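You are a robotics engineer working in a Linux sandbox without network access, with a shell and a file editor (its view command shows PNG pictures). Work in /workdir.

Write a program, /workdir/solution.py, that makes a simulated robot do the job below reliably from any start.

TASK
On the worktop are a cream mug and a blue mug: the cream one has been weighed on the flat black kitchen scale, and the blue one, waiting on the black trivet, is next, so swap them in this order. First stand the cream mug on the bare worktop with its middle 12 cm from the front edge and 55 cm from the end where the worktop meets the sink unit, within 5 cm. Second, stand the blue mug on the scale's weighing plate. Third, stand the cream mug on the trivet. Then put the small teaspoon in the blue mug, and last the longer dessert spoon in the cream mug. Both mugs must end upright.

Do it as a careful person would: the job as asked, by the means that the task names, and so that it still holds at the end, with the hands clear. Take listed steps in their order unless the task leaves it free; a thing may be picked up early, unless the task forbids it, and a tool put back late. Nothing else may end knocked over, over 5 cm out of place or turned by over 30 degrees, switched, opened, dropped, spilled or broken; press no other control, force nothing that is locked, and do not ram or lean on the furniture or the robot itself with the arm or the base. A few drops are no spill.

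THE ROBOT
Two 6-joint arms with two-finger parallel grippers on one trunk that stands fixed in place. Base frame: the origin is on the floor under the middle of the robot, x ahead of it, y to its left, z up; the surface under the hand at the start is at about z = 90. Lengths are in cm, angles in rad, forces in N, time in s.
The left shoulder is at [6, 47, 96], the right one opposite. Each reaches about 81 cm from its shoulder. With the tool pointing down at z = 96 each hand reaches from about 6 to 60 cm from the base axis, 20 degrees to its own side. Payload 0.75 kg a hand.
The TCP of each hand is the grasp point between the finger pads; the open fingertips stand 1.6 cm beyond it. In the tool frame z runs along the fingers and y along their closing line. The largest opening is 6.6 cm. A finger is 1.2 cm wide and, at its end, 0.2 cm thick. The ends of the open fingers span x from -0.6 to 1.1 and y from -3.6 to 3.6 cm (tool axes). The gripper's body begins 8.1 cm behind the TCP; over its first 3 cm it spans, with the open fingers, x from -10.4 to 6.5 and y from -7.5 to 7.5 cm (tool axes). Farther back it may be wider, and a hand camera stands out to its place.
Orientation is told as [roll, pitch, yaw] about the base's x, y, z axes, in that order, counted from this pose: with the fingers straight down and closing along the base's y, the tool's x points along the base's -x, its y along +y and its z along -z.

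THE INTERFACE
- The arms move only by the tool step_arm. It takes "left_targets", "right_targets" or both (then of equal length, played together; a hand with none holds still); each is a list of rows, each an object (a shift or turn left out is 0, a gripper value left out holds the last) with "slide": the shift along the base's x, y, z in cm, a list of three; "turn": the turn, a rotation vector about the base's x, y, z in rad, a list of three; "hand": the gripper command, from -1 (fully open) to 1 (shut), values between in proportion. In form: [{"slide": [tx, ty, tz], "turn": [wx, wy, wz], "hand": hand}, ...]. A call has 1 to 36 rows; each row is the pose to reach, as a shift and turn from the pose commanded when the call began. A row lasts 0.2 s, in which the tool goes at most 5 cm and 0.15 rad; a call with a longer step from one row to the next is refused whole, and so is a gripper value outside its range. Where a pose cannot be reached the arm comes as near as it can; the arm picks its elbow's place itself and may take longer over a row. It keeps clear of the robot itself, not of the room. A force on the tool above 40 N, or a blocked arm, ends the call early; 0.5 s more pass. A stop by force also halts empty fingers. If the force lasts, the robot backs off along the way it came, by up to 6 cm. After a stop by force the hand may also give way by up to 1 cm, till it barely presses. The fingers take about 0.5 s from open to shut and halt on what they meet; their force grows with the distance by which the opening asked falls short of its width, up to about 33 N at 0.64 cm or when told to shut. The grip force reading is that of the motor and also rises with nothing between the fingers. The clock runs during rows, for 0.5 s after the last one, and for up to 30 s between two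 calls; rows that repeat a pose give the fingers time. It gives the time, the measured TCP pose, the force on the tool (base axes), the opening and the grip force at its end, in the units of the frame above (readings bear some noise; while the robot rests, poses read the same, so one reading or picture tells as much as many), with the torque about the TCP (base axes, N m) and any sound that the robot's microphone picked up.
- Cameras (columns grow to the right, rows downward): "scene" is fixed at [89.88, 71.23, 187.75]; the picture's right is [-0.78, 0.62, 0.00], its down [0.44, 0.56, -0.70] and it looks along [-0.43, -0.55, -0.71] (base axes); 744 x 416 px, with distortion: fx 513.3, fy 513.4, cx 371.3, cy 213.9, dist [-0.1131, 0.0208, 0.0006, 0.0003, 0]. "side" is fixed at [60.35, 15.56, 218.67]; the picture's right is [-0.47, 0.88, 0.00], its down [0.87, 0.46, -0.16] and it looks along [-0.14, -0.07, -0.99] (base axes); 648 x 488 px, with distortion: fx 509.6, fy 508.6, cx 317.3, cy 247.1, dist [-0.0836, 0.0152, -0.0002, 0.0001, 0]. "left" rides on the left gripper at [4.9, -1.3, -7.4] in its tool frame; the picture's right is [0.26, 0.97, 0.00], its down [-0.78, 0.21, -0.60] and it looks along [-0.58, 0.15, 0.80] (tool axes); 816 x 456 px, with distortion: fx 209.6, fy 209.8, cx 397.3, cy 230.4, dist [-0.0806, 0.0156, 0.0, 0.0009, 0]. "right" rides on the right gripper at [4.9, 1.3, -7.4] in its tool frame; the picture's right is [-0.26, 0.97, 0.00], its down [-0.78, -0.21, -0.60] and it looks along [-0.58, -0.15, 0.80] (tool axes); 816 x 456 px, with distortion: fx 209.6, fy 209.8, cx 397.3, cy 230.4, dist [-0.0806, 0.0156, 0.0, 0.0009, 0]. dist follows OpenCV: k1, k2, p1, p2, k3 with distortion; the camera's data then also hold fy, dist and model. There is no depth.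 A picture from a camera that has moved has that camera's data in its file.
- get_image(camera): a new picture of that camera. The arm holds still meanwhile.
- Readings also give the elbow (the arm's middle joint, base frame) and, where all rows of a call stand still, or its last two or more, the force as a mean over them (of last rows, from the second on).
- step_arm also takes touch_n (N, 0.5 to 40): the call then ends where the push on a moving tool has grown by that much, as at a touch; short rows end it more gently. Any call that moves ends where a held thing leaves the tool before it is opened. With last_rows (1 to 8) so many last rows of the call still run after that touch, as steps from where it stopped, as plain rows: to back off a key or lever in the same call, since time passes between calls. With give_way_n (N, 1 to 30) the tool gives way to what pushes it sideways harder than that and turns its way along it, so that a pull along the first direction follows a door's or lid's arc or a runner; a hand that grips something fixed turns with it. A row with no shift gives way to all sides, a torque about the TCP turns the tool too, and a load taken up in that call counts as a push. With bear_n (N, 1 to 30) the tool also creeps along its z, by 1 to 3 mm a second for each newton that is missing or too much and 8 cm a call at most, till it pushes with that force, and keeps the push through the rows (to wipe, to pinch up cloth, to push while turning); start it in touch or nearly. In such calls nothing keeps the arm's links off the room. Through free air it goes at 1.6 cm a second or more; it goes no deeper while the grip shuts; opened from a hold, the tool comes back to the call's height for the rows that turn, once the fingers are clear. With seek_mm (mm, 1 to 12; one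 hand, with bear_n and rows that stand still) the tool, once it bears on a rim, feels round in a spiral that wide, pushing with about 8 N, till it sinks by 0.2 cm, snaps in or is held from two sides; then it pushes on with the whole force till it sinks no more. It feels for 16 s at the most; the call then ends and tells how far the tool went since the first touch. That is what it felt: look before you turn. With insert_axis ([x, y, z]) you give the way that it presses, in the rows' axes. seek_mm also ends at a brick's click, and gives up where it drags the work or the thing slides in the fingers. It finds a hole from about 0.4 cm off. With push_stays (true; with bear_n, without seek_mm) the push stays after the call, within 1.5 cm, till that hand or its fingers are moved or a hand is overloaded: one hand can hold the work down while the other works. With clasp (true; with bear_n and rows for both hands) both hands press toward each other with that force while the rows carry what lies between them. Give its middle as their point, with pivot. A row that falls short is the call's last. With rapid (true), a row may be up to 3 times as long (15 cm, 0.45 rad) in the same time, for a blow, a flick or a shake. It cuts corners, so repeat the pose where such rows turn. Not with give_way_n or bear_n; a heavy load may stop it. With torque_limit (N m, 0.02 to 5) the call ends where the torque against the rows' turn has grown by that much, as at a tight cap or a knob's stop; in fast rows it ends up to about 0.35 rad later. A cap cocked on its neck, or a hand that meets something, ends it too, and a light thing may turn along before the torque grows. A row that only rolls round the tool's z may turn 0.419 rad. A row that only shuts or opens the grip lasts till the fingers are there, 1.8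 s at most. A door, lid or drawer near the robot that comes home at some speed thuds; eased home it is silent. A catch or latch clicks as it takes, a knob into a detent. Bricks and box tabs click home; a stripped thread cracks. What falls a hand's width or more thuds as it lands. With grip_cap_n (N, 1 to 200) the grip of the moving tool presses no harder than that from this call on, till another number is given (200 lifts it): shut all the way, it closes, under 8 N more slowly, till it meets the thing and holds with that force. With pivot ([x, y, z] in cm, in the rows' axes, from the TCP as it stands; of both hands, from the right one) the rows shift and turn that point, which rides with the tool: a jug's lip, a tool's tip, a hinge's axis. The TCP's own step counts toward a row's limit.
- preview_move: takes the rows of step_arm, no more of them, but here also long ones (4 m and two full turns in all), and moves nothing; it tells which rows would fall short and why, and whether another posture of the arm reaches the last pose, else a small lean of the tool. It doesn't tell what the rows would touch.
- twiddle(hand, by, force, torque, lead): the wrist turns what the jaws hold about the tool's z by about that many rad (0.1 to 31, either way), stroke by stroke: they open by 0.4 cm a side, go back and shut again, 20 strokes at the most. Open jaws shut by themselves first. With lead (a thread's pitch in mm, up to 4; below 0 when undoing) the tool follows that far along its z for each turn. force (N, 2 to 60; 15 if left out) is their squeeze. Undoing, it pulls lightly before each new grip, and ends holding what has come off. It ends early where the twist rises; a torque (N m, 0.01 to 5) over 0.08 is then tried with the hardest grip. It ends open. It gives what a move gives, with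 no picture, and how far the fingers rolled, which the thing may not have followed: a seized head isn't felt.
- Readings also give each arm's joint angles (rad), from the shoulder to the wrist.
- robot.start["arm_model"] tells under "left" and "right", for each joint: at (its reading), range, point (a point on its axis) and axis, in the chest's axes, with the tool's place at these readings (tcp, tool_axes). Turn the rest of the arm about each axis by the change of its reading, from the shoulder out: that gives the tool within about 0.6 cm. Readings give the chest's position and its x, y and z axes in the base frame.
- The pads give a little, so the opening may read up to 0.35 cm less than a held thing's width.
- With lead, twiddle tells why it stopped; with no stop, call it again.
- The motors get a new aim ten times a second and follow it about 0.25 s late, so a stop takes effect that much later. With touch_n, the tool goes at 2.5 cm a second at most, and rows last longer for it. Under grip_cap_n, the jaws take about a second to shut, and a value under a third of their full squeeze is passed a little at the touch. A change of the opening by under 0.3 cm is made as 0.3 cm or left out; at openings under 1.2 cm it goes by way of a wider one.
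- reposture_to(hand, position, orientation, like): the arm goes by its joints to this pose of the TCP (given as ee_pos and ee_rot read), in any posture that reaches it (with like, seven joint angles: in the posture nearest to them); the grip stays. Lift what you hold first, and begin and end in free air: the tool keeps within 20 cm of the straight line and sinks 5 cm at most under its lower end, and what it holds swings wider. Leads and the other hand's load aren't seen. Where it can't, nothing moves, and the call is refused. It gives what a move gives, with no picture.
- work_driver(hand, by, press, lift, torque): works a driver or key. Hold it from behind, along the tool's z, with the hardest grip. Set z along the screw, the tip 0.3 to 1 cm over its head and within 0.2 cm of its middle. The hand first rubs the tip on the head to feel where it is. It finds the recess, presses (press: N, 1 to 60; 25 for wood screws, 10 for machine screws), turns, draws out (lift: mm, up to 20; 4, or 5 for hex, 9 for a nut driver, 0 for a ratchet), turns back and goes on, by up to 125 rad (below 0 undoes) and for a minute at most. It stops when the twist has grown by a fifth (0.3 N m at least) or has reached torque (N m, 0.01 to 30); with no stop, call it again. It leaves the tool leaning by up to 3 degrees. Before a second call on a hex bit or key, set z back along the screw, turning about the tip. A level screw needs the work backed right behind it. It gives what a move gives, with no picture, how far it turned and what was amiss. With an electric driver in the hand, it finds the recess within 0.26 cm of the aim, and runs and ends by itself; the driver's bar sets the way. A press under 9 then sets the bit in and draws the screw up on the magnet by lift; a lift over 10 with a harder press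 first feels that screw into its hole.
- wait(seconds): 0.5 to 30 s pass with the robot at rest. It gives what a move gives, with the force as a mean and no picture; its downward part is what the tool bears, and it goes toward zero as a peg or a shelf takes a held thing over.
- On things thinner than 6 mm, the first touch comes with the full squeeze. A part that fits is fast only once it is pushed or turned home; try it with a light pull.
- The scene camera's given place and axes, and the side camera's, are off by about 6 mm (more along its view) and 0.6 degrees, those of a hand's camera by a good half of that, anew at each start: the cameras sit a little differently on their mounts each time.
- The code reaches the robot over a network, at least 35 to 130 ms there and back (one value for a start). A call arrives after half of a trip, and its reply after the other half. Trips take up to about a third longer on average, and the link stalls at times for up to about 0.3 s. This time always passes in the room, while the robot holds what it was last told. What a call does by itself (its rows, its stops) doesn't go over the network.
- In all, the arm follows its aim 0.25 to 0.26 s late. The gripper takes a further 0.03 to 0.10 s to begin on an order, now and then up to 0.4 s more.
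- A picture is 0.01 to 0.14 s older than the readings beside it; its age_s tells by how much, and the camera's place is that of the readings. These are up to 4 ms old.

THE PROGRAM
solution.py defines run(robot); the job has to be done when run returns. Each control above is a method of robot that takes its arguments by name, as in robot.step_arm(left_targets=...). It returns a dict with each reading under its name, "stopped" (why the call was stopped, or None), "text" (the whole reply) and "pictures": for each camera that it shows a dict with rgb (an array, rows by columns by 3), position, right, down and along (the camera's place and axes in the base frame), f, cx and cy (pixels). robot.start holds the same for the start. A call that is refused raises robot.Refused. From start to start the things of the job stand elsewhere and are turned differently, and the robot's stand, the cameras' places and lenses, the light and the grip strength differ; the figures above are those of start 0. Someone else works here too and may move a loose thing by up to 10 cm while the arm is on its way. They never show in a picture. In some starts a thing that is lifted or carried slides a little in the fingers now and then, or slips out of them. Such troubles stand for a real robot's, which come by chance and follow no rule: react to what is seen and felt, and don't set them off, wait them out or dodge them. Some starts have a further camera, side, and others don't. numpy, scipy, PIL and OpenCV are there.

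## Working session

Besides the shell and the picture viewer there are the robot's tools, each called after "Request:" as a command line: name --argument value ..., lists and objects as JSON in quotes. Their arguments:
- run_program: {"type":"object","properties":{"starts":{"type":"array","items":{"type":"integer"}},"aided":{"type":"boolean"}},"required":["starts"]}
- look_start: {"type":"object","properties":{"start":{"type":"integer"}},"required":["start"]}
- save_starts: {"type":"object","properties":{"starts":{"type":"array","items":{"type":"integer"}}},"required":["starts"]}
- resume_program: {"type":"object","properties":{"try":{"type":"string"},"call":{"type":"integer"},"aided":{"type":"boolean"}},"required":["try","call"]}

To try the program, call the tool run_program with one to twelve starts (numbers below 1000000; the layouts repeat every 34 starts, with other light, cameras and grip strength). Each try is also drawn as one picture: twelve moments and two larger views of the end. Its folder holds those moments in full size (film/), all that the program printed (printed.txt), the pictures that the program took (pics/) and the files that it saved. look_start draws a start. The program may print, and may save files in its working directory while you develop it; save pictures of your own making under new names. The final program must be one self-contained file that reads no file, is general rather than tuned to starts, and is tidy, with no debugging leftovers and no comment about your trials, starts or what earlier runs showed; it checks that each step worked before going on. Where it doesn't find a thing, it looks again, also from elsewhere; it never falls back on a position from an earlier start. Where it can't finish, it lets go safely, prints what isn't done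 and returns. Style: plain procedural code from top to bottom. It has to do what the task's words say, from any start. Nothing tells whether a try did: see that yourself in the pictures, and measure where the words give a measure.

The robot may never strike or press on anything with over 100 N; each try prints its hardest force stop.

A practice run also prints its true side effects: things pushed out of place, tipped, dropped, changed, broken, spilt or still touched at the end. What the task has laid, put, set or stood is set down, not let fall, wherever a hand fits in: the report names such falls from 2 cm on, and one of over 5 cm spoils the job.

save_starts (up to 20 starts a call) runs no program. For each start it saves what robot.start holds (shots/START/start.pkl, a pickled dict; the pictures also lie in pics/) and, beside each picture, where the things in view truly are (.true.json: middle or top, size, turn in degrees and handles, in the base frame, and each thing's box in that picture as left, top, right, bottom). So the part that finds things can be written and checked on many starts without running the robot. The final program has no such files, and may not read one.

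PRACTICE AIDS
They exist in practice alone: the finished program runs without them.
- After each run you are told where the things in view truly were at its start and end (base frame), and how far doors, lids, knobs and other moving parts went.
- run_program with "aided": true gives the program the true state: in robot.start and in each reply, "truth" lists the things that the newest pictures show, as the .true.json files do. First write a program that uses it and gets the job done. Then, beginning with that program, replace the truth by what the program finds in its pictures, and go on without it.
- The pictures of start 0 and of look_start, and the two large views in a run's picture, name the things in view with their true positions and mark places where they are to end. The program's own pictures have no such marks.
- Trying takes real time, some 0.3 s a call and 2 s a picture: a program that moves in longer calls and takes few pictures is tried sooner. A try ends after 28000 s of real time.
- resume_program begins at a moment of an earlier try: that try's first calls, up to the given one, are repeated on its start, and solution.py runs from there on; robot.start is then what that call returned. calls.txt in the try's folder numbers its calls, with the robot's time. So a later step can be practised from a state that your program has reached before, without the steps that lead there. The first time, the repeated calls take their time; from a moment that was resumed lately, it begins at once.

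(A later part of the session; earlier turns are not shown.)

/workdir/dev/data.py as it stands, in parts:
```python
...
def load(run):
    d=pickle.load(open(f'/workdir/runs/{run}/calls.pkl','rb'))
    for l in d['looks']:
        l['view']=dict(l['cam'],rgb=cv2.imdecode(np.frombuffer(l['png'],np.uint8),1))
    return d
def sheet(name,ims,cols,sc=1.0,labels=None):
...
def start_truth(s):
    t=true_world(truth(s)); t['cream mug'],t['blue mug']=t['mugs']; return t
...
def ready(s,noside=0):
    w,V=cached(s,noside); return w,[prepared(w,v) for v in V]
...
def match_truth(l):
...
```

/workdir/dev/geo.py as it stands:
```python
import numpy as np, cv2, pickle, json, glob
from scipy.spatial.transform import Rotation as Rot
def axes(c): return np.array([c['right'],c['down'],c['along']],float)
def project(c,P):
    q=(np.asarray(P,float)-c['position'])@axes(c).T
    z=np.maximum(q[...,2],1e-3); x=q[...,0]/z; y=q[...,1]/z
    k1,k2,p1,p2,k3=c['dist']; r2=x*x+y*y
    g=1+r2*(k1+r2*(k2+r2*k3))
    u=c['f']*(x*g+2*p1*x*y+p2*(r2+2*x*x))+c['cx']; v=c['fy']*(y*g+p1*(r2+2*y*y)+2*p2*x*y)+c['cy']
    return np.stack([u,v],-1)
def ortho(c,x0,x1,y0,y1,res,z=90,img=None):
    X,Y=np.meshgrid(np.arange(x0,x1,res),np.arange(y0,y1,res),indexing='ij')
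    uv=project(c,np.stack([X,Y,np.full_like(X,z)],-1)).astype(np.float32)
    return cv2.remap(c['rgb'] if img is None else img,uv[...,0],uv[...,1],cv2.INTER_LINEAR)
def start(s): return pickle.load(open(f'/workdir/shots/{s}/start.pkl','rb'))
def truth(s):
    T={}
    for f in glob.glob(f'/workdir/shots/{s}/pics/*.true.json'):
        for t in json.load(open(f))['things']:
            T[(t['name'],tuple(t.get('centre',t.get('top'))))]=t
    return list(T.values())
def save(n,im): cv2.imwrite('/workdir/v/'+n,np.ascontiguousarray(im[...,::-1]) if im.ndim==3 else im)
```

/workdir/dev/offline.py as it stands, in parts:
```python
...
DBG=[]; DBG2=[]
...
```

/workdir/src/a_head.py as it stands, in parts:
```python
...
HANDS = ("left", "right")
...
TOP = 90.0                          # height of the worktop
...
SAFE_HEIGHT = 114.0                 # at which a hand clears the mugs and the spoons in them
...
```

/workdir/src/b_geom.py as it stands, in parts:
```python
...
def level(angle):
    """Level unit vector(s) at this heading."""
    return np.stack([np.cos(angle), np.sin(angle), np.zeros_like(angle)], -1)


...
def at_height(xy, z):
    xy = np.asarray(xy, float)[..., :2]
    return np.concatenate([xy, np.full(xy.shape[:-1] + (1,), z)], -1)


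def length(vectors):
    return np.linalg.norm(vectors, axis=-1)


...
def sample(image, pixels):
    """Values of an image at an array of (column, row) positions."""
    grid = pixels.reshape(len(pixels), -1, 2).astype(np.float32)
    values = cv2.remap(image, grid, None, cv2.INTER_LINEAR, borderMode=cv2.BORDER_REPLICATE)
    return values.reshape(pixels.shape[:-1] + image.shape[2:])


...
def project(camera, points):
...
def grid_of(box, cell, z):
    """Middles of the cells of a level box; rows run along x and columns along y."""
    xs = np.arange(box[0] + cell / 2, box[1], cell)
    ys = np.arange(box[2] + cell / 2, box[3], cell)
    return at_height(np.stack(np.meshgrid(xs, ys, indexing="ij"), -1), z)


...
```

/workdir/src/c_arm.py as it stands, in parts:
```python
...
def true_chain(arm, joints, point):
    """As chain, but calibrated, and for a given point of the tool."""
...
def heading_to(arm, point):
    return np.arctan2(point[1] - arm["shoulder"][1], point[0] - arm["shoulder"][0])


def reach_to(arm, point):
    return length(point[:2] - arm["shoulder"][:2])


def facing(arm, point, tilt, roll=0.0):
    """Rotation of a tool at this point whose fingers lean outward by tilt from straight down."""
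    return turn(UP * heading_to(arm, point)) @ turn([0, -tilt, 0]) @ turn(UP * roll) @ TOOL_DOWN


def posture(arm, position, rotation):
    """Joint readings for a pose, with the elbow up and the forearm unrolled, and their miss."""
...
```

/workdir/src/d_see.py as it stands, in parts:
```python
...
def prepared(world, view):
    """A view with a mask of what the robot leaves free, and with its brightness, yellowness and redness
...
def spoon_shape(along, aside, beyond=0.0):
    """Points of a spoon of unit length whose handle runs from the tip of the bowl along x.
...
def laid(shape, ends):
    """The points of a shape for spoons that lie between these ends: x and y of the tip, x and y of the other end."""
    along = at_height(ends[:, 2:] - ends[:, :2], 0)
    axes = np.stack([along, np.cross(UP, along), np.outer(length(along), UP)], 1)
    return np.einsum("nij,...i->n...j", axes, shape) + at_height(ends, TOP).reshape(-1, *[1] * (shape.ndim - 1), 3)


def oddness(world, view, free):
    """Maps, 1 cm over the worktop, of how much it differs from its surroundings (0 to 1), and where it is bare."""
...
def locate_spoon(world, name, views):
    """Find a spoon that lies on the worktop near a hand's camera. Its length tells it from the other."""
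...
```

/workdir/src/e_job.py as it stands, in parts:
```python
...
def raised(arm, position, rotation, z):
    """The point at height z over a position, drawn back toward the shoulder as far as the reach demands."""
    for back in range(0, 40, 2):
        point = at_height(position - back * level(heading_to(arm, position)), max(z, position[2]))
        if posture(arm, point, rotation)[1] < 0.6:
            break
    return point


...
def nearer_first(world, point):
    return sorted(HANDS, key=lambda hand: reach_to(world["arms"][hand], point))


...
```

```bash
cd /workdir && cat dev/data.py dev/dbg.py dev/drop.py dev/sp_data.py dev/t_spoon.py dev/ed.py dev/lg.sh dev/sum.sh; ls runs | tail -15; du -sh runs; df -h . | tail -1
```

```text
from offline import *
import os
def load(run):
    d=pickle.load(open(f'/workdir/runs/{run}/calls.pkl','rb'))
    for l in d['looks']:
        l['view']=dict(l['cam'],rgb=cv2.imdecode(np.frombuffer(l['png'],np.uint8),1))
    return d
def sheet(name,ims,cols,sc=1.0,labels=None):
    ims=[cv2.resize(i,None,fx=sc,fy=sc,interpolation=cv2.INTER_AREA if sc<1 else cv2.INTER_CUBIC) for i in ims]
    ims=[np.dstack([i]*3) if i.ndim==2 else i for i in ims]
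    w=max(i.shape[1] for i in ims); h=max(i.shape[0] for i in ims)
    W=np.zeros((h*((len(ims)+cols-1)//cols),w*cols,3),np.uint8)
    for k,i in enumerate(ims):
        i=np.ascontiguousarray(i.astype(np.uint8))
        if labels: cv2.putText(i,str(labels[k]),(3,13),0,0.45,(255,0,0),1)
        W[(k//cols)*h:(k//cols)*h+i.shape[0],(k%cols)*w:(k%cols)*w+i.shape[1]]=i
    save(name,W)
def cached(s,noside=0): return pickle.load(open(f'/workdir/cache/{s}_{noside}.pkl','rb'))
def true_world(T):
    g=lambda n:[t for t in T if t['name']==n]
    out={}
    ms=[]
    for t in g('mug'):
        a=np.radians(t['yaw']); ms.append({'at':at_height(np.array(t['centre'])-1.85*level(a),round(t['foot_top_z'][0],1)),'yaw':a,'tilt':t['tilt']})
    out['mugs']=sorted(ms,key=lambda m:-m['at'][1])
    for n,k in(('teaspoon','teaspoon'),('dessert spoon','spoon')):
        for t in g(k):
            a=wrap(np.radians(t['yaw'])+np.pi); out[n]={'at':at_height(np.array(t['centre'])-SPOONS[n]/2*level(a),t['foot_top_z'][0]),'yaw':a,'tilt':t['tilt']}
    for n,k in(('scale','kitchen scale pan'),('trivet','trivet')):
        for t in g(k):
            if 'top' in t: out[n]={'at':np.array(t['top']),'yaw':np.radians(t['yaw']+90)}
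            elif n not in out: out[n]={'at':np.array(t['centre'])+0.9*UP,'yaw':np.radians(t['yaw']+90)}
    for t in g('clear worktop end'): out['edge'],out['end']=t['top'][0]-33,t['top'][1]+36
    return out
def start_truth(s):
    t=true_world(truth(s)); t['cream mug'],t['blue mug']=t['mugs']; return t
def ortho(v,box,cell,z=TOP,img=None):
    px=project(v,grid_of(box,cell,z)); im=sample(v['rgb'] if img is None else img,px)
    return im*(in_picture(v,px)[...,None] if im.ndim==3 else in_picture(v,px))
def ready(s,noside=0):
    w,V=cached(s,noside); return w,[prepared(w,v) for v in V]
def crop(v,P,size,img=None,out=160):
    c=project(v,np.array(P,float)); r=size*v['focal'][0]/max((np.array(P)-v['position'])@v['axes'][2],1)
    g=np.stack(np.meshgrid(np.linspace(-r,r,out)+c[0],np.linspace(-r,r,out)+c[1]),-1).astype(np.float32)
    return cv2.remap(v['rgb'] if img is None else img,g,None,cv2.INTER_CUBIC),(lambda X:(project(v,X)-c+r)/(2*r)*(out-1))
def groups(run):
    d=load(run); G=[]; W={}
    for l in d['looks']:
        l['view']=prepared({'arms':l['arms']},l['view'])
        if G and l['call']<=G[-1][-1]['call']+1: G[-1].append(l)
        else: G.append([l])
    return d,G
def match_truth(l):
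    T=true_world(l['truth']); old=l['things'] or {}
    ms=T['mugs']
    if len(ms)==2:
        if not old or MUGS[1] not in old: T['cream mug'],T['blue mug']=ms
        else:
            c=lambda a,b:min(length(a['at']-old[MUGS[0]]['at']),length(b['at']-old[MUGS[1]]['at']))
            T['cream mug'],T['blue mug']=ms if c(*ms)<c(*ms[::-1]) else ms[::-1]
    elif ms and old: T[min(MUGS,key=lambda n:length(old[n]['at']-ms[0]['at']))]=ms[0]
    return T
def aided_runs():
    return [r for r in sorted(os.listdir('/workdir/runs')) if r>='008' and os.path.exists(f'/workdir/runs/{r}/calls.pkl') and r not in('008_start1','008_start2') and '  T ' in open(f'/workdir/runs/{r}/log.txt').read()]
import pickle, time
np.set_printoptions(linewidth=200,suppress=True,precision=2)
LOGF=open('log.txt','w'); CALLS=[]; LAST={}; LOOKS=[]; DBG=[]
def say(*a): print(*a,file=LOGF); LOGF.flush()
def brief(T):
    out=[]
    for t in T or []:
        if t['name'] in('mug','teaspoon','spoon','kitchen scale pan') or (t['name']=='trivet' and 'top' in t):
            out.append((t['name'],tuple(t.get('centre',t.get('top'))),t['yaw'],t.get('tilt')))
    return out
class Rec:
    def __init__(s,r): s.r=r; s.start=r.start; s.Refused=r.Refused; CALLS.append(('start',{},{a:b for a,b in r.start.items()})); LAST['truth']=r.start.get('truth')
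    def __getattr__(s,n):
        def f(**k):
            r=getattr(s.r,n)(**k); CALLS.append((n,k,{a:b for a,b in r.items() if a not in('pictures',)}))
            if r.get('truth') is not None:
                LAST['truth']=r['truth']; seen=LAST.setdefault('seen',[])
                for b in brief(r['truth']):
                    if not any(b[0]==o[0] and length(np.array(b[1])-o[1])<0.25 and abs(b[2]-o[2])<3 and b[3]==o[3] for o in seen):
                        seen.append(b); say('      T',len(CALLS)-1,*b)
            if 'clock' in r: LAST['r']=r
            if r.get('stopped'): say('   STOP',len(CALLS)-1,r['stopped'])
            if 'out of reach' in r.get('text',''): say('   REACH',len(CALLS)-1,[l for l in r['text'].split('\n') if 'out of reach' in l])
            extra=[a for a in r if 'sound' in a or 'heard' in a]
            if extra: say('   SOUND',[r[a] for a in extra])
            return r
        return f
def dump(): pickle.dump({'calls':CALLS,'looks':LOOKS,'world':LAST.get('world')},open('calls.pkl','wb'))
def tr(name): return [t for t in LAST['truth'] or [] if t['name']==name]
_move=move
def move(world,hand,position,rotation,*a,**k):
    n=len(CALLS); s=_move(world,hand,position,rotation,*a,**k); arm=world['arms'][hand]; p,R=pose(arm)
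    say(f'  move {hand[0]} #{len(CALLS)-1} x{len(CALLS)-n} t={LAST["r"]["clock"]}',np.array(position).round(1),'err',p-position,np.degrees(turn_of(R@rotation.T)).round(1),'lag',((arm['command']-arm['joints'])*1000).round(),'w',arm['opening'],'F',LAST['r'][hand+'_ft_force'])
    return s
_so=set_opening
def set_opening(world,hand,*o):
    _so(world,hand,*o)
    if o==(0,): say('  shut',world['arms'][hand]['opening'],LAST['r'][hand+'_grasp_force'],'F',LAST['r'][hand+'_ft_force'])
_hv=hand_view
_ease=ease
def ease(world,hand,*a):
    p=pose(world['arms'][hand])[0]; _ease(world,hand,*a); say('  ease',pose(world['arms'][hand])[0]-p,'F',LAST['r'][hand+'_ft_force'])
def hand_view(world,hand,picture):
    arm=world['arms'][hand]; p0,R0=pose(arm); c=_hv(world,hand,picture); p,R=pose(arm)
    say(f'  view {hand[0]} #{len(CALLS)-1}',c['matched'],'dp',p-p0,'dr',np.degrees(turn_of(R@R0.T)).round(1),'grip',arm['grip'])
    return c
def stack():
    import sys; f=sys._getframe(2); out=[]
    while f and f.f_code.co_name!='run': out.append(f.f_code.co_name); f=f.f_back
    return [o for o in out if not o.startswith('<') and o!='g']
def keep(world,name,c,where):
    import copy
    LOOKS.append({'name':name,'call':len(CALLS)-1,'cam':{k:v for k,v in c.items() if k in('axes','position','focal','centre','dist','hand','matched')},'png':cv2.imencode('.png',c['rgb'])[1].tobytes(),'truth':LAST['truth'],'where':where,
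      'arms':copy.deepcopy(world['arms']),'things':copy.deepcopy(world.get('things'))})
_look=look
def look(world,name):
    c=_look(world,name); keep(world,name,c,stack()); return c
_set_up=set_up
def set_up(robot):
    world,views=_set_up(robot); LAST['world']={'map':world['map']}
    for n,v in zip([*world['fixed'],*HANDS],views): keep(world,n,v,['start'])
    return world,views
def traced(name):
    f=globals().get(name)
    if f is None: return
    def g(world,*a,**k):
        if name in('stand_mug','put_spoon'): say('==',name,*a)
        r=f(world,*a,**k); say(' ->',name,*[x for x in a if isinstance(x,str)],str(r if name!='plan_spoon' else (r[0],r[1],r[2][:,2])).replace('np.float64','').replace('array',''),f'cpu {time.process_time():.0f}'); return r
    globals()[name]=g
def truth_of(world,name,at):
    T=LAST['truth']
    if not T: return None
    out=[]
    for t in T:
        a=np.radians(t.get('yaw',0))
        if name in MUGS and t['name']=='mug': out.append((at_height(np.array(t['centre'])-1.85*level(a),t['foot_top_z'][0]),a))
        if (name,t['name']) in(('teaspoon','teaspoon'),('dessert spoon','spoon')): a=wrap(a+np.pi); out.append((at_height(np.array(t['centre'])-SPOONS[name]/2*level(a),t['foot_top_z'][0]),a))
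        if (name,t['name']) in(('scale','kitchen scale pan'),('trivet','trivet')) and 'top' in t: out.append((np.array(t['top']),a+np.pi/2))
    return min(out,key=lambda o:length(o[0]-at)) if out else None
_locate=locate
def locate(world,name,views):
    DBG.clear(); old=world['things'].get(name); t0=time.process_time(); ok=_locate(world,name,views); new=world['things'].get(name)
    if name=='worktop':
        w=tr('clear worktop end'); say(' loc',name,ok,world.get('edge'),world.get('end'),w and (w[0]['top'][0]-33,w[0]['top'][1]+36)); return ok
    s=f' loc #{len(CALLS)-1} {name} {"ok" if ok else "MISS"} '+''.join((v.get('hand') or 'f')[0] for v in views)
    if DBG: s+=f' {np.array(DBG[-1][2:],float)}'
    if ok:
        s+=f' at {new["at"].round(1)} {np.degrees(new["yaw"]):.0f}'
        if old and length(old['at']-new['at'])>1.2: s+=f' MOVED {length(old["at"]-new["at"]):.1f}'
        t=truth_of(world,name,new['at'])
        if t:
            e=new['at']-t[0]; ey=np.degrees(wrap(new['yaw']-t[1]))*(name!='trivet'); s+=f' err {e.round(1)} {ey:.0f}'+(' BAD' if length(e)>1.3 or abs(ey)>(25 if name in MUGS else 6) else '')
    elif DBG: s+=f' best {DBG[-1][1]}'
    say(s,f'{time.process_time()-t0:.1f}s'); return ok
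_ssi=spoon_shows_in
def spoon_shows_in(world,name,view):
    r=_ssi(world,name,view); say(' shows',name,r,np.array(DBG[-1][2:])*100); return r
for _n in('dip_spoon','stand_mug','put_spoon','plan_carry','plan_spoon','pinch_rim','pinch_handle','way_for_mug','spoon_is_in'): traced(_n)
_run=run
def run(robot):
    try: _run(Rec(robot))
    finally: dump()
# practice only: let each spoon go somewhere on its way to the mug
DROPPED=set(); RND=np.random.default_rng(int(time.time()*1000)%100000)
_dip=dip_spoon
def dip_spoon(world,hand,mug):
    if mug in DROPPED: return _dip(world,hand,mug)
    DROPPED.add(mug); arm=world['arms'][hand]; position,rotation=pose(arm)
    move(world,hand,position+3*UP,rotation); move(world,hand,raised(arm,position,rotation,TOP+15),rotation)
    hanging,over,inside=dip_poses(world,hand,mug,arm['spoon']); near=over-8*level(heading_to(arm,over))
    path=path_to(arm,near,facing(arm,near,1.2),2.5); f=RND.uniform(0.55,1.25); say('DROP',f)
    follow(world,hand,path[:int(f*len(path))],False)
    if f>1: move(world,hand,near+(f-1)*2.5*(over-near),facing(arm,near,1.3))
    set_opening(world,hand,FULL_OPENING); world['robot'].wait(seconds=1)
    return False
def _run(robot):
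    world,views=set_up(robot); survey(world,views)
    for name,mug in(('teaspoon','cream mug'),('dessert spoon','blue mug')):
        try: put_spoon(world,name,mug)
        except Trouble as t:
            print(t)
            for hand in HANDS: put_back(world,hand)
    for hand in HANDS: rest(world,hand)
from data import *
S=[]
def add(v,T,tag):
    sp={k:T[k] for k in SPOONS if k in T and T[k]['tilt']<8 and T[k]['at'][2]<90.3}
    w={'edge':T['edge'],'end':T['end'],'things':{k:T[k] for k in MUGS+STANDS}}
    vis={}
    for k,s in sp.items():
        P=s['at']+np.outer(np.linspace(0,1,12)*SPOONS[k],level(s['yaw']))+UP
        vis[k]=(sample(free_of_mugs(w,v,MUGS),project(v,P)[None]).mean(),length(P.mean(0)-v['position']))
    S.append(dict(tag=tag,png=cv2.imencode('.png',v['rgb'])[1].tobytes(),view={k:x for k,x in v.items() if k not in('rgb','colour','free')},arms=ARMS,world=w,spoons=sp,vis=vis))
for s in range(60):
    w,V=ready(s); T=start_truth(s); ARMS=w['arms']
    for v in V[-2:]: add(v,T,(s,0))
for run in aided_runs():
    d=load(run); T=match_truth(d['looks'][0]); n=0; seen=set()
    for l in d['looks'][4:]:
        T.update(match_truth(l)); ARMS=l['arms']
        if l['name'] in HANDS and min(a['opening'] for a in ARMS.values())>6:
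            key=(l['name'],*np.round(l['view']['position']/3))
            if key in seen or pose(ARMS[l['name']])[1][2,2]>-0.93 or l['where'][0]=='pinch_rim': continue
            if l['where'][0]=='look_round' and l['where'][1]!='find': continue
            seen.add(key); add(prepared({'arms':ARMS},l['view']),T,(int(run.split('start')[1]),l['call']))
pickle.dump(S,open('/workdir/cache/spoons.pkl','wb')); print(len(S))
from data import *
import offline,time
from multiprocessing import Pool
cv2.setNumThreads(1)
offline.EG,offline.EW,offline.PW,offline.SW=eval(os.environ.get('P','0.7,0.7,0.6,0.5')); offline.TH=0.55
S=pickle.load(open('/workdir/cache/spoons.pkl','rb'))
def view_of(s): return prepared({'arms':s['arms']},dict(s['view'],rgb=cv2.imdecode(np.frombuffer(s['png'],np.uint8),1)))
def one(i):
    s=S[i]; v=view_of(s); SPOONS_=dict(SPOONS); DBG.clear(); old=offline.TH; offline.TH=0
    class No(dict):
        def __getitem__(s,k): return 99 if k=='x' else dict.__getitem__(s,k)
    offline.SPOONS=No(SPOONS_); locate_spoon(s['world'],'x',[v]); offline.SPOONS=SPOONS_; offline.TH=old
    out=[]; got=set()
    for _,b,sc,c,e,L in DBG:
        way=b[2:]-b[:2]; k=min(SPOONS,key=lambda k:abs(SPOONS[k]-L)); row=[i,*s['tag'],0,sc,c,e,L,0,0,0,0,0]
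        for n,t in s['spoons'].items():
            mid=t['at'][:2]+SPOONS[n]/2*level(t['yaw'])[:2]
            if length((b[:2]+b[2:])/2-mid)<7:
                g=b[:2]+way*0.3*(1-SPOONS[n]/L)+way/L*SPOON_GRIP
                er=at_height(g-(t['at']+SPOON_GRIP*level(t['yaw']))[:2],0)@turn(UP*t['yaw']); dy=np.degrees(wrap(np.arctan2(way[1],way[0])-t['yaw']))
                row[3]=1 if abs(dy)<10 else 0.5; row[7]=L-SPOONS[n] if abs(dy)<10 else L; row[8:]=[er[0],er[1],dy,*s['vis'][n]]; got.add(n)
        out.append(row)
    for n in set(s['spoons'])-got:
        if s['vis'][n][0]>0.9 and s['vis'][n][1]<48: out.append([i,*s['tag'],-1,0,0,0,0,0,0,0,*s['vis'][n]])
    return out
if __name__=='__main__':
    t=time.time()
    with Pool(2) as p: R=np.array(sum(p.map(one,range(len(S)),4),[]))
    np.save('/tmp/sp.npy',R); print(round(time.time()-t),'s   i start call ok score contrast edges dL along across yaw vis dist')
    K=R[(R[:,3]==1)&(R[:,11]>0.9)&(R[:,4]>0.3)]; print('good',((R[:,3]==1)&(R[:,4]>0.65)&(abs(R[:,7])<2)).sum())
    for lo,hi in((0,25),(25,40),(40,48),(48,60)):
        X=K[(K[:,12]>lo)&(K[:,12]<=hi)]
        if len(X): print(lo,hi,len(X),'score',np.percentile(X[:,4],[0,10,50]),'dL',np.percentile(X[:,7],[0,10,50,90,100]),'al',np.abs(X[:,8]).max().round(2),'ac',np.percentile(np.abs(X[:,9]),[50,90,100]))
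    F=R[((R[:,3]==0)|(R[:,3]==0.5))&(R[:,7]>11.5)]; print('false',len(F)); print(F[np.argsort(-F[:,4])[:3]])
    print('wrong size'); X=R[(R[:,3]==1)&((abs(R[:,7])>2)|(abs(R[:,8])>1.2)|(abs(R[:,9])>0.8))]; print(len(X)); print(X[np.argsort(-X[:,4])[:3]])
    print('missed',(R[:,3]==-1).sum(),R[R[:,3]==-1][:,[0,12]][:6].tolist())
def sub(f,a,b,n=1):
    f='/workdir/'+f; s=open(f).read(); assert s.count(a)>=1,(f,a); s=s.replace(a,b) if n==0 else s.replace(a,b,n); open(f,'w').write(s)
def between(f,a,b,new):
    f='/workdir/'+f; s=open(f).read(); i=s.index(a); j=s.index(b,i) if b else len(s); open(f,'w').write(s[:i]+new+s[j:])
H,B,C,D,J,G='src/a_head.py','src/b_geom.py','src/c_arm.py','src/d_see.py','src/e_job.py','dev/dbg.py'
grep -v "  move\|  view\| ok .*err.*[0-9] [0-9.]*s$" runs/$1/log.txt | cut -c1-140
cd /workdir
for d in runs/$1_*; do echo "## $d"; grep "STOP\|REACH\|MISS\|BAD\|MOVED [3-9]\|MOVED [0-9][0-9]\|pinch.* False\|dip_spoon.*False\|shows.*False\|SOUND" $d/log.txt | cut -c1-${2:-130} | head -${3:-10}; done
022_start250
022_start252
022_start256
022_start265
022_start276
022_start295
022_start299
023_start122
023_start123
023_start124
023_start125
023_start126
023_start127
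023_start128
023_start129
6.4G	runs
/dev/vda        252G   12G   70G  14% /
```

```bash
cd /workdir && sh dev/lg.sh 023_start128 | cut -c1-200 | tail -70; ls runs/023_start128/pics | tail -40
```

```text
      T 1 mug (50.0, -8.9, 96.5) -90.0 0
      T 1 kitchen scale pan (49.8, 10.9, 91.8) -90.0 None
      T 1 trivet (50.0, -7.1, 91.8) -90.0 None
      T 1 teaspoon (28.0, 22.6, 90.7) -139.0 0
      T 1 spoon (32.4, -27.4, 90.9) 22.0 0
== put_spoon teaspoon cream mug
 -> plan_spoon teaspoon cream mug ('left', ([31.34, 25.85, 91.6 ]), ([ 0.,  0., -1.])) cpu 13
  ease [ 0.02  0.03 -0.  ] F [1.1, 0.8, 8.6]
  shut 0.82 33.2 F [0.4, 0.5, 9.6]
 -> pinch_handle left teaspoon True cpu 14
      T 17 teaspoon (28.1, 22.5, 93.5) -139.0 1
      T 18 teaspoon (28.0, 22.6, 104.1) -139.0 0
DROP 1.037121947299134
      T 19 teaspoon (43.3, 15.9, 111.4) 137.0 68
      T 20 teaspoon (44.1, 15.1, 111.2) 141.0 74
      T 21 teaspoon (45.2, 13.4, 98.5) 122.0 86
   SOUND ['thud']
 loc #24 teaspoon MISS l [ 0.24  0.   15.38] best [21.64 42.03 20.34 26.7 ] 1.0s
 loc #26 teaspoon MISS l [ 0.08  0.   11.67] best [35.6  15.91 35.92  4.24] 0.7s
 loc #28 teaspoon MISS l [ 0.09  0.45 12.25] best [46.56 19.75 58.7  21.44] 0.7s
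 loc #30 teaspoon MISS l [ 0.07  1.   14.88] best [60.55 16.19 58.37  1.47] 0.7s
 loc #32 teaspoon MISS l [ 0.09  1.   12.78] best [36.09 17.93 36.07  5.15] 0.8s
 loc #34 teaspoon MISS l [ 0.16  1.   11.94] best [37.11  2.49 48.83  0.22] 0.7s
 loc #36 teaspoon MISS l [ 0.09  0.03 14.  ] best [52.31 20.04 38.31 19.89] 0.7s
 loc #38 teaspoon MISS l [ 0.49  0.   14.83] best [22.28  8.57 21.7  -6.25] 1.1s
 loc #40 teaspoon MISS l [ 0.04  1.   12.89] best [59.2  33.3  66.8  43.72] 1.2s
 loc #42 teaspoon MISS l [ 0.07  1.   15.29] best [43.24 19.87 58.53 20.08] 1.0s
 loc #45 teaspoon MISS r [ 0.24  1.   13.56] best [ 51.85 -19.28  39.33 -14.08] 0.9s
 loc #47 teaspoon MISS r [ 0.32  1.   16.32] best [22.52 12.97 33.81  1.18] 0.6s
 loc #49 teaspoon MISS r [ 0.29  0.08 12.75] best [31.89  6.28 27.51 18.25] 0.9s
 loc #51 teaspoon MISS r [ 0.52  1.   12.36] best [ 44.92 -57.69  44.72 -45.33] 1.1s
 loc #53 teaspoon MISS r [ 0.27  0.67 18.8 ] best [ 29.2  -13.28  28.75   5.51] 0.7s
 loc #55 teaspoon MISS r [ 0.61  1.   14.55] best [ 43.72 -63.91  44.27 -49.37] 1.1s
 loc #57 teaspoon MISS r [ 0.16  1.   13.71] best [ 33.31 -44.45  22.04 -52.27] 1.0s
 loc #59 teaspoon MISS r [ 0.2   0.   18.75] best [ 53.83 -19.24  35.25 -16.69] 1.1s
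 loc #61 teaspoon MISS r [ 0.21  0.95 14.17] best [ 41.82 -45.91  41.16 -60.06] 0.6s
 shows cream mug False [8.15]
 shows cream mug True [59.4]
 -> spoon_is_in left cream mug True cpu 44
 -> put_spoon teaspoon cream mug None cpu 44
== put_spoon dessert spoon blue mug
 -> plan_spoon dessert spoon blue mug ('right', ([ 30.09, -28.33,  91.6 ]), ([ 0., -0., -1.])) cpu 45
      T 76 spoon (30.6, -36.6, 90.9) 27.0 0
  ease [-0.03 -0.03 -0.  ] F [-3.2, -3.9, 7.3]
  shut 0.0 26.1 F [1.3, 2.5, 8.3]
 -> pinch_handle right dessert spoon False cpu 46
 loc #85 dessert spoon MISS r [ 0.28  0.   12.82] best [ 52.59 -19.17  40.25 -15.68] 1.0s
 loc #87 dessert spoon MISS r [ 0.19  0.64 20.17] best [ 35.24 -37.43  51.13 -25.01] 1.1s
 loc #89 dessert spoon MISS r [ 0.72  1.   14.76] best [22.83  1.82 21.92 16.55] 0.7s
 loc #91 dessert spoon MISS r [ 0.31  0.   17.48] best [ 35.61 -37.32  49.47 -26.67] 1.1s
 loc #93 dessert spoon MISS r [ 0.42  1.   13.12] best [23.74  9.9  21.53 22.83] 1.1s
 loc #95 dessert spoon MISS r [ 0.37  1.   12.83] best [ 43.77 -47.71  44.34 -34.89] 1.0s
 loc #97 dessert spoon MISS r [ 0.42  0.28 14.75] best [ 25.94 -49.71  40.6  -48.07] 0.9s
 loc #99 dessert spoon MISS r [ 0.23  1.   14.7 ] best [ 53.08 -19.19  39.31 -14.06] 0.8s
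 loc #101 dessert spoon MISS r [ 0.46  1.   11.69] best [ 45.24 -58.06  43.84 -69.66] 1.0s
 loc #104 dessert spoon MISS l [ 0.09  1.   11.81] best [ 48.38 -17.4   60.05 -19.21] 1.0s
 loc #106 dessert spoon MISS l [ 0.34  0.   13.66] best [23.07  9.04 21.45 -4.52] 0.6s
 loc #109 dessert spoon MISS r [ 0.16  1.   15.2 ] best [ 53.15 -23.46  59.13  -9.49] 0.6s
 loc #112 dessert spoon MISS l [ 0.08  1.   18.74] best [37.4  20.63 56.12 19.8 ] 0.7s
 loc #114 dessert spoon MISS l [ 0.38  1.   13.24] best [23.4   4.92 21.36 18.  ] 1.1s
 loc #116 dessert spoon MISS l [ 0.09  1.   17.71] best [55.21 20.48 37.5  20.72] 0.9s
 loc #118 dessert spoon MISS l [ 0.09  0.33 13.5 ] best [52.34 19.93 38.84 19.95] 1.0s
 loc #120 dessert spoon MISS l [ 0.09  0.79 11.1 ] best [45.64 20.88 56.73 20.49] 1.0s
 loc #122 dessert spoon MISS l [ 0.08  1.   11.79] best [36.3  17.14 35.93  5.35] 0.9s
 loc #124 dessert spoon MISS l [ 0.05  0.92 13.51] best [58.18 22.09 48.54 31.56] 1.0s
 shows blue mug False [2.77]
 shows blue mug False [22.24]
 shows blue mug False [21.83]
 shows blue mug False [8.25]
 -> spoon_is_in right blue mug False cpu 78
115_right.json
115_right.png
117_right.json
117_right.png
119_right.json
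119_right.png
122_right.json
122_right.png
124_right.json
124_right.png
126_right.json
126_right.png
130_left.json
130_left.png
132_left.json
132_left.png
136_right.json
136_right.png
139_left.json
139_left.png
142_left.json
142_left.png
144_left.json
144_left.png
146_left.json
146_left.png
148_left.json
148_left.png
151_left.json
151_left.png
153_left.json
153_left.png
156_right.json
156_right.png
158_right.json
158_right.png
162_left.json
162_left.png
164_left.json
164_left.png
```

```bash
cd /workdir/dev && cat offline.py && cat > /tmp/a.py <<'E'
from data import *
d=load('023_start128')
L=[l for l in d['looks'] if l['call'] in (85,87,91,97)]
ims=[]
for l in L:
    v=prepared({'arms':l['arms']},l['view']); im=v['rgb'].copy(); im[v['free']<0.5]//=2; ims.append(im)
    print(l['call'],v['position'])
sheet('a.png',ims,2,0.9)
print([t for t in L[0]['truth'] if t['name'] in('spoon','clear worktop end')])
E
PYTHONPATH=. python /tmp/a.py
```

```text
import sys; sys.path.insert(0,'/workdir/dev')
import glob, pickle, json
exec(''.join(open(f).read() for f in sorted(glob.glob('/workdir/src/[a-y]_*.py'))))
from geo import start, truth, save
np.set_printoptions(linewidth=200,suppress=True,precision=2)
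DBG=[]; DBG2=[]
class Fake:
    def __init__(s,st): s.start=stTraceback (most recent call last):
  File "/tmp/a.py", line 1, in <module>
    from data import *
  File "/workdir/dev/data.py", line 1, in <module>
    from offline import *
  File "/workdir/dev/offline.py", line 3, in <module>
    exec(''.join(open(f).read() for f in sorted(glob.glob('/workdir/src/[a-y]_*.py'))))
    ~~~~^^^^^^^^^^^^^^^^^^^^^^^^^^^^^^^^^^^^^^^^^^^^^^^^^^^^^^^^^^^^^^^^^^^^^^^^^^^^^^^
  File "<string>", line 10, in <module>
ModuleNotFoundError: No module named 'cv2'
```

View /workdir/v/a.png

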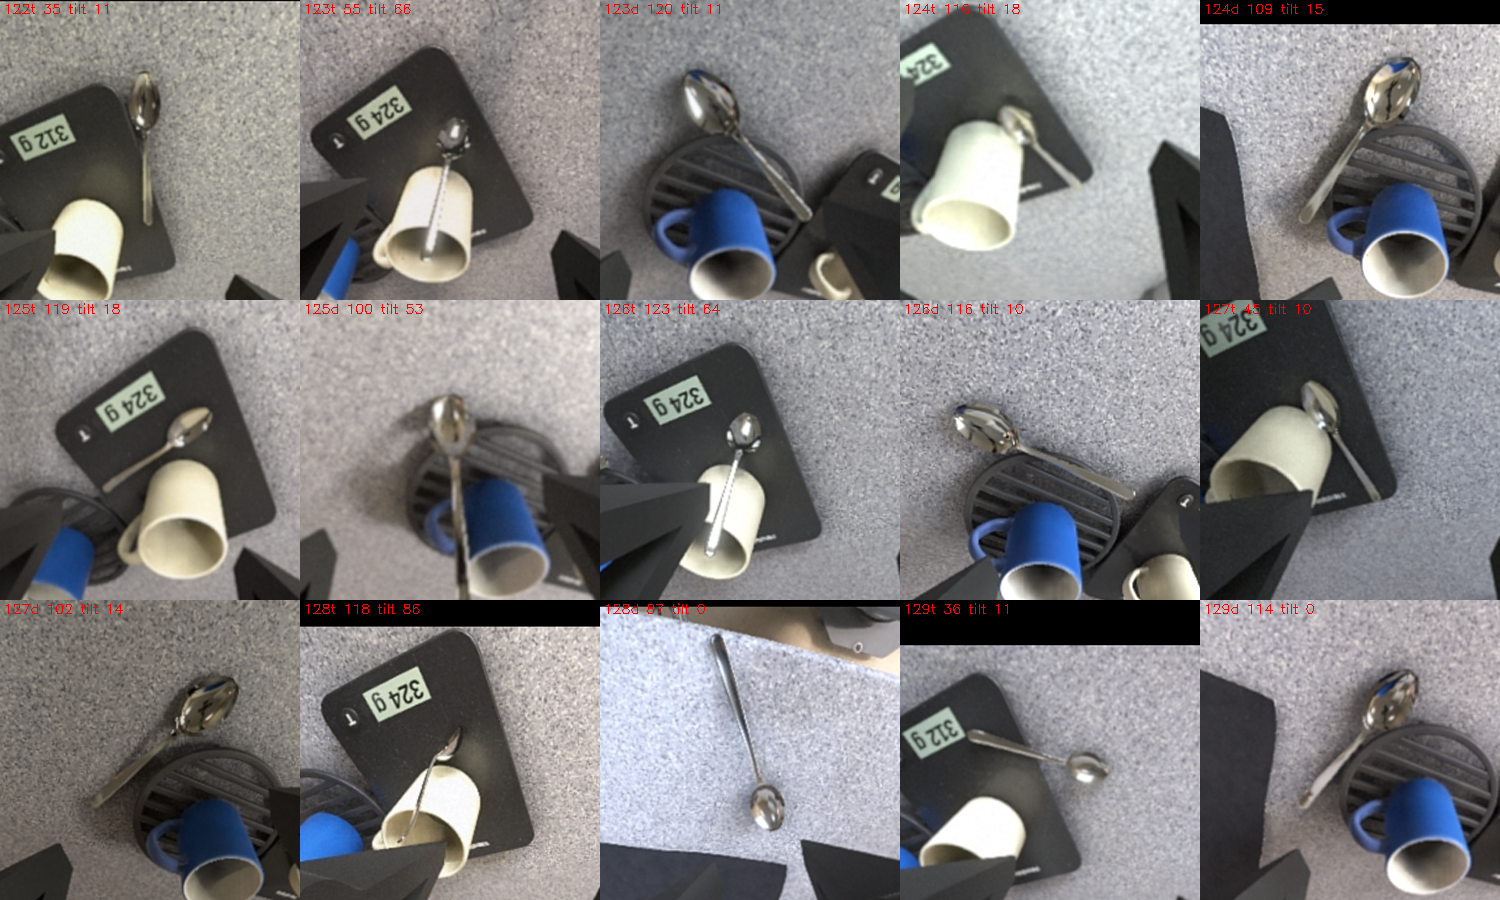

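```bash
cd /workdir/dev && cp /tmp/a.py tmp_a.py && python tmp_a.py
```

```text
85 [ 20.05 -34.76 120.21]
87 [ 20.42 -39.01 120.31]
91 [ 30.02 -37.35 119.97]
97 [ 20.27 -47.79 120.23]
[{'name': 'clear worktop end', 'top': [55.0, 24.0, 90.0], 'size': [66.0, 60.0], 'yaw': -90.0}, {'name': 'spoon', 'centre': [30.6, -36.6, 90.9], 'size': [18.9, 3.9, 1.8], 'yaw': 27.0, 'tilt': 0, 'foot_top_z': [90.0, 91.8], 'handles': [[28.3, -37.8, 90.8]]}]
```

View /workdir/v/a.png

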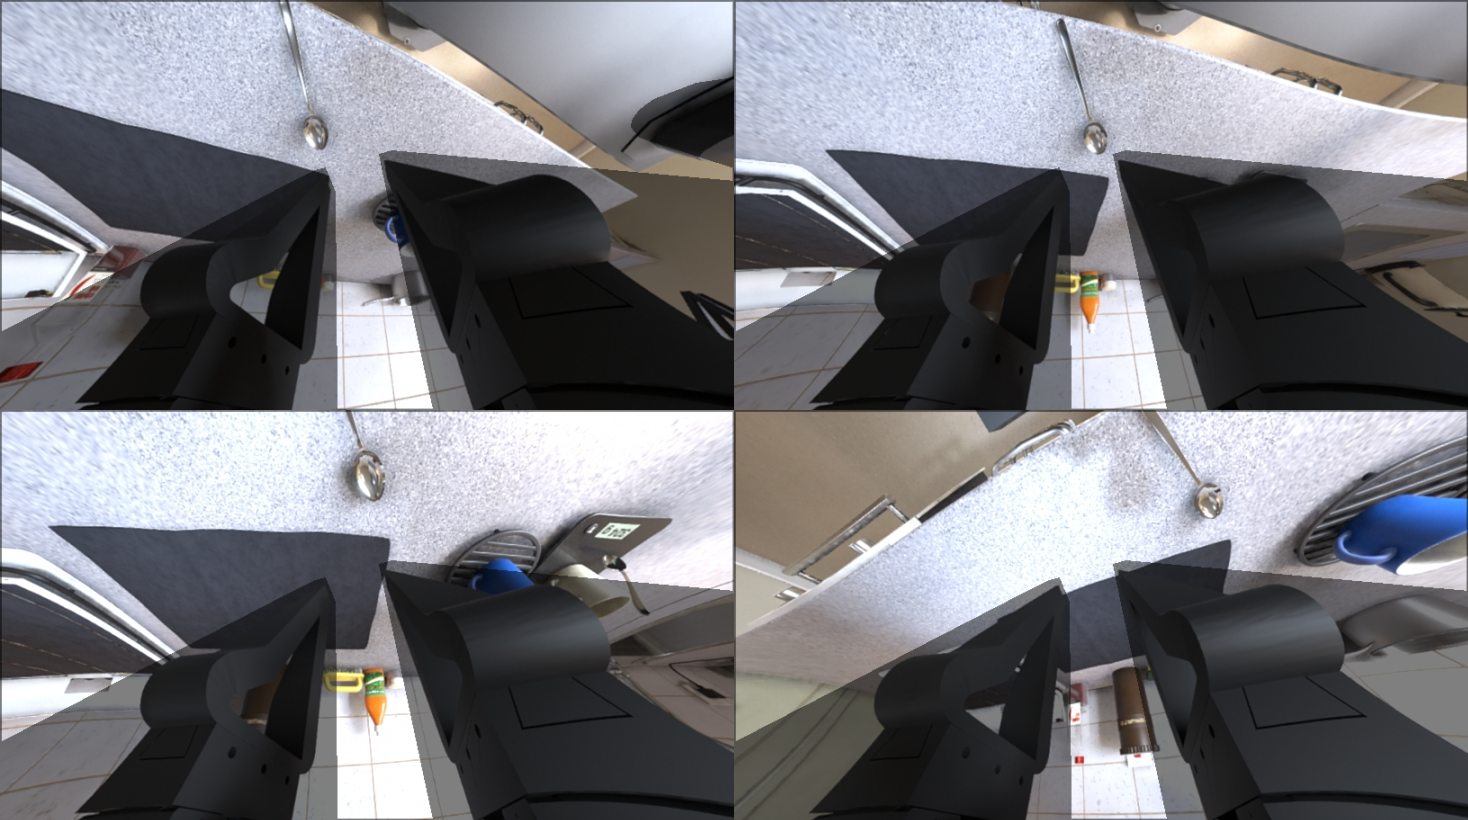

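```bash
cd /workdir/dev && cat > tmp_a.py <<'E'
from data import *
import offline
d=load('023_start128')
T=start_truth(128) if os.path.exists('/workdir/shots/128') else match_truth(d['looks'][0])
ims=[]
for l in [l for l in d['looks'] if l['call'] in (85,87,89,97) and l['name'] in HANDS]:
    v=prepared({'arms':l['arms']},l['view'])
    w={'edge':22.0,'end':60,'things':l['things'],'arms':l['arms']}
    DBG.clear(); print(l['call'],locate_spoon(w,'dessert spoon',[v])); 
    for x in DBG: print('  ',x)
    ch=oddness(w,v,v['free']); ims.append((np.dstack([ch[...,0],ch[...,0],ch[...,1]*0.5])*255)[:140,80:330])
sheet('a.png',ims,2,3)
E
python tmp_a.py; grep "loc worktop" ../runs/023_start128/log.txt
```

```text
85 False
   ('spoon', array([ 39.12, -32.14,  22.41, -40.54]), np.float64(1.0793062995606044), np.float32(0.0), np.float64(18.699020743050184))
   ('spoon', array([ 52.59, -19.17,  40.25, -15.68]), np.float64(0.2800306361742883), np.float32(0.0), np.float64(12.822703655590983))
87 False
   ('spoon', array([ 39.06, -32.11,  21.99, -40.91]), np.float64(1.1878836699684228), np.float32(0.25), np.float64(19.2116984495166))
   ('spoon', array([ 35.73, -37.67,  47.65, -27.52]), np.float64(0.2086543523339839), np.float32(1.0), np.float64(15.654760156434179))
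89 False
   ('spoon', array([ 39.16, -32.09,  21.83, -40.87]), np.float64(0.6207320882880949), np.float32(0.0), np.float64(19.427510038923415))
   ('spoon', array([22.94,  1.93, 21.95, 15.65]), np.float64(0.6384609894661982), np.float32(1.0), np.float64(13.759789863654776))
97 False
   ('spoon', array([ 38.85, -32.07,  22.88, -40.7 ]), np.float64(1.1855368414535763), np.float32(0.0), np.float64(18.15107449747265))
   ('spoon', array([ 25.94, -49.71,  40.62, -48.06]), np.float64(0.42488961541296194), np.float32(0.265625), np.float64(14.771046821330167))
 loc worktop True 21.699232308518887 60.099428729604874 (22.0, 60.0)
```

View /workdir/v/a.png

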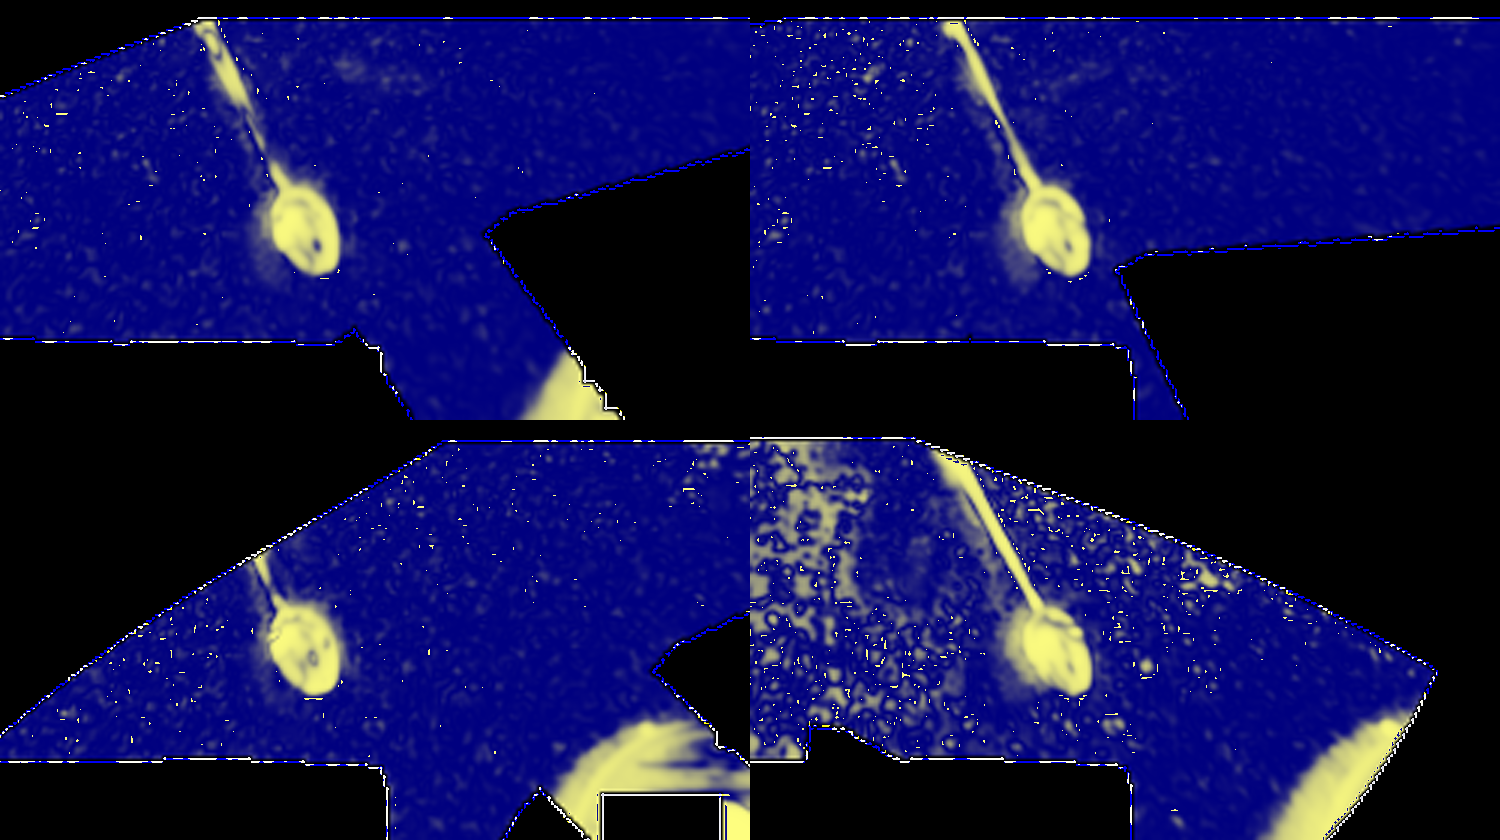

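```bash
cd /workdir/dev && cat > t_cover.py <<'E'
from data import *
import copy,sys
w,V=ready(0); print(w['arms']['left']['shoulder'])
def aimed(hand,point,distance,tilt,mode):
    arms=copy.deepcopy(w['arms']); arm=arms[hand]
    want=reach_to(arm,point)-distance
    reach=np.clip(want,18,42+18*np.sin(tilt))
    if mode: tilt-=max(reach-want,0)/mode
    position=at_height(arm['shoulder']+reach*level(heading_to(arm,point)),SAFE_HEIGHT)
    arm['joints'],miss=posture(arm,position,facing(arm,position,tilt)); assert miss<0.3,(point,miss)
    p,R=true_chain(arm,arm['joints'],arm['mount'][0])[:2]
    v=dict(V[-2+HANDS.index(hand)],position=p,axes=arm['mount'][1]@R.T)
    return prepared({'arms':arms},v)
past_end = grid_of((1.03, 1.19, -0.06, 0.06), 0.04, 0.04).reshape(-1, 3)
rng=np.random.default_rng(0)
def cover(edge,xs,ys,mode,dist=8,tilt=0.25):
    VV=[aimed(nearer_first(w,p)[0],p,dist,tilt,mode) for p in at_height([(x,y) for x in xs for y in ys],TOP)]
    mid=np.c_[rng.uniform(edge+1,edge+26,4000),rng.uniform(-58,45,4000)]; way=18.9*level(rng.uniform(0,6.28,4000))[:,:2]
    ends=np.c_[mid-way/2,mid+way/2]; ends=ends[np.minimum(ends[:,0],ends[:,2])>edge]
    n=0
    for v in VV:
        s=sample(v['free'],project(v,laid(np.array([past_end,past_end-[1.1,0,0]]),ends))).mean(-1).min(-1)
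        P=laid(spoon_shape(np.linspace(0,1,12),0),ends)
        n=n+((s>0.6)&(sample(v['free'],project(v,P)).mean(1)>0.85)&(length(P-v['position']).max(1)<46))
    bad=ends[n==0]; print(edge,xs,ys,mode,'none %.3f one %.3f'%((n==0).mean(),(n==1).mean()),np.round((bad[:4,:2]+bad[:4,2:])/2).tolist())
for e in (22,27,32):
    cover(e,(34,44,54),(-34,34,-17,17,0,-51),0)
    cover(e,e+np.array([6,14,22]),(-34,34,-17,17,0,-51),33)
    cover(e,e+np.array([7,15,24]),(-34,34,-17,17,0,-51),33)
    cover(e,e+np.array([6,13,20,28]),(-34,34,-17,17,0,-51),33)
E
python t_cover.py
```

```text
[ 6. 47. 96.]
22 (34, 44, 54) (-34, 34, -17, 17, 0, -51) 0 none 0.034 one 0.216 [[31.0, -23.0], [30.0, 6.0], [39.0, -47.0], [30.0, 23.0]]
22 [28 36 44] (-34, 34, -17, 17, 0, -51) 33 none 0.004 one 0.068 [[38.0, -24.0], [24.0, -10.0], [41.0, 44.0], [32.0, -42.0]]
22 [29 37 46] (-34, 34, -17, 17, 0, -51) 33 none 0.006 one 0.082 [[47.0, -5.0], [33.0, -41.0], [43.0, 44.0], [47.0, -5.0]]
22 [28 35 42 50] (-34, 34, -17, 17, 0, -51) 33 none 0.002 one 0.041 [[28.0, 6.0], [48.0, -3.0], [26.0, 5.0], [27.0, 8.0]]
27 (34, 44, 54) (-34, 34, -17, 17, 0, -51) 0 none 0.013 one 0.117 [[30.0, 13.0], [31.0, 6.0], [51.0, -8.0], [40.0, -44.0]]
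27 [33 41 49] (-34, 34, -17, 17, 0, -51) 33 none 0.007 one 0.066 [[37.0, 43.0], [33.0, -25.0], [38.0, -46.0], [52.0, -3.0]]
27 [34 42 51] (-34, 34, -17, 17, 0, -51) 33 none 0.009 one 0.083 [[53.0, -2.0], [51.0, -5.0], [33.0, -24.0], [52.0, -4.0]]
27 [33 40 47 55] (-34, 34, -17, 17, 0, -51) 33 none 0.005 one 0.039 [[46.0, -5.0], [52.0, -7.0], [53.0, -2.0], [53.0, -3.0]]
32 (34, 44, 54) (-34, 34, -17, 17, 0, -51) 0 none 0.024 one 0.085 [[58.0, 0.0], [52.0, -1.0], [55.0, -8.0], [56.0, -1.0]]
32 [38 46 54] (-34, 34, -17, 17, 0, -51) 33 none 0.028 one 0.061 [[57.0, -2.0], [58.0, -3.0], [45.0, -6.0], [38.0, 9.0]]
32 [39 47 56] (-34, 34, -17, 17, 0, -51) 33 none 0.030 one 0.070 [[53.0, -6.0], [56.0, -2.0], [55.0, 2.0], [57.0, -6.0]]
32 [38 45 52 60] (-34, 34, -17, 17, 0, -51) 33 none 0.022 one 0.034 [[56.0, 2.0], [57.0, 3.0], [54.0, -2.0], [55.0, 5.0]]
```

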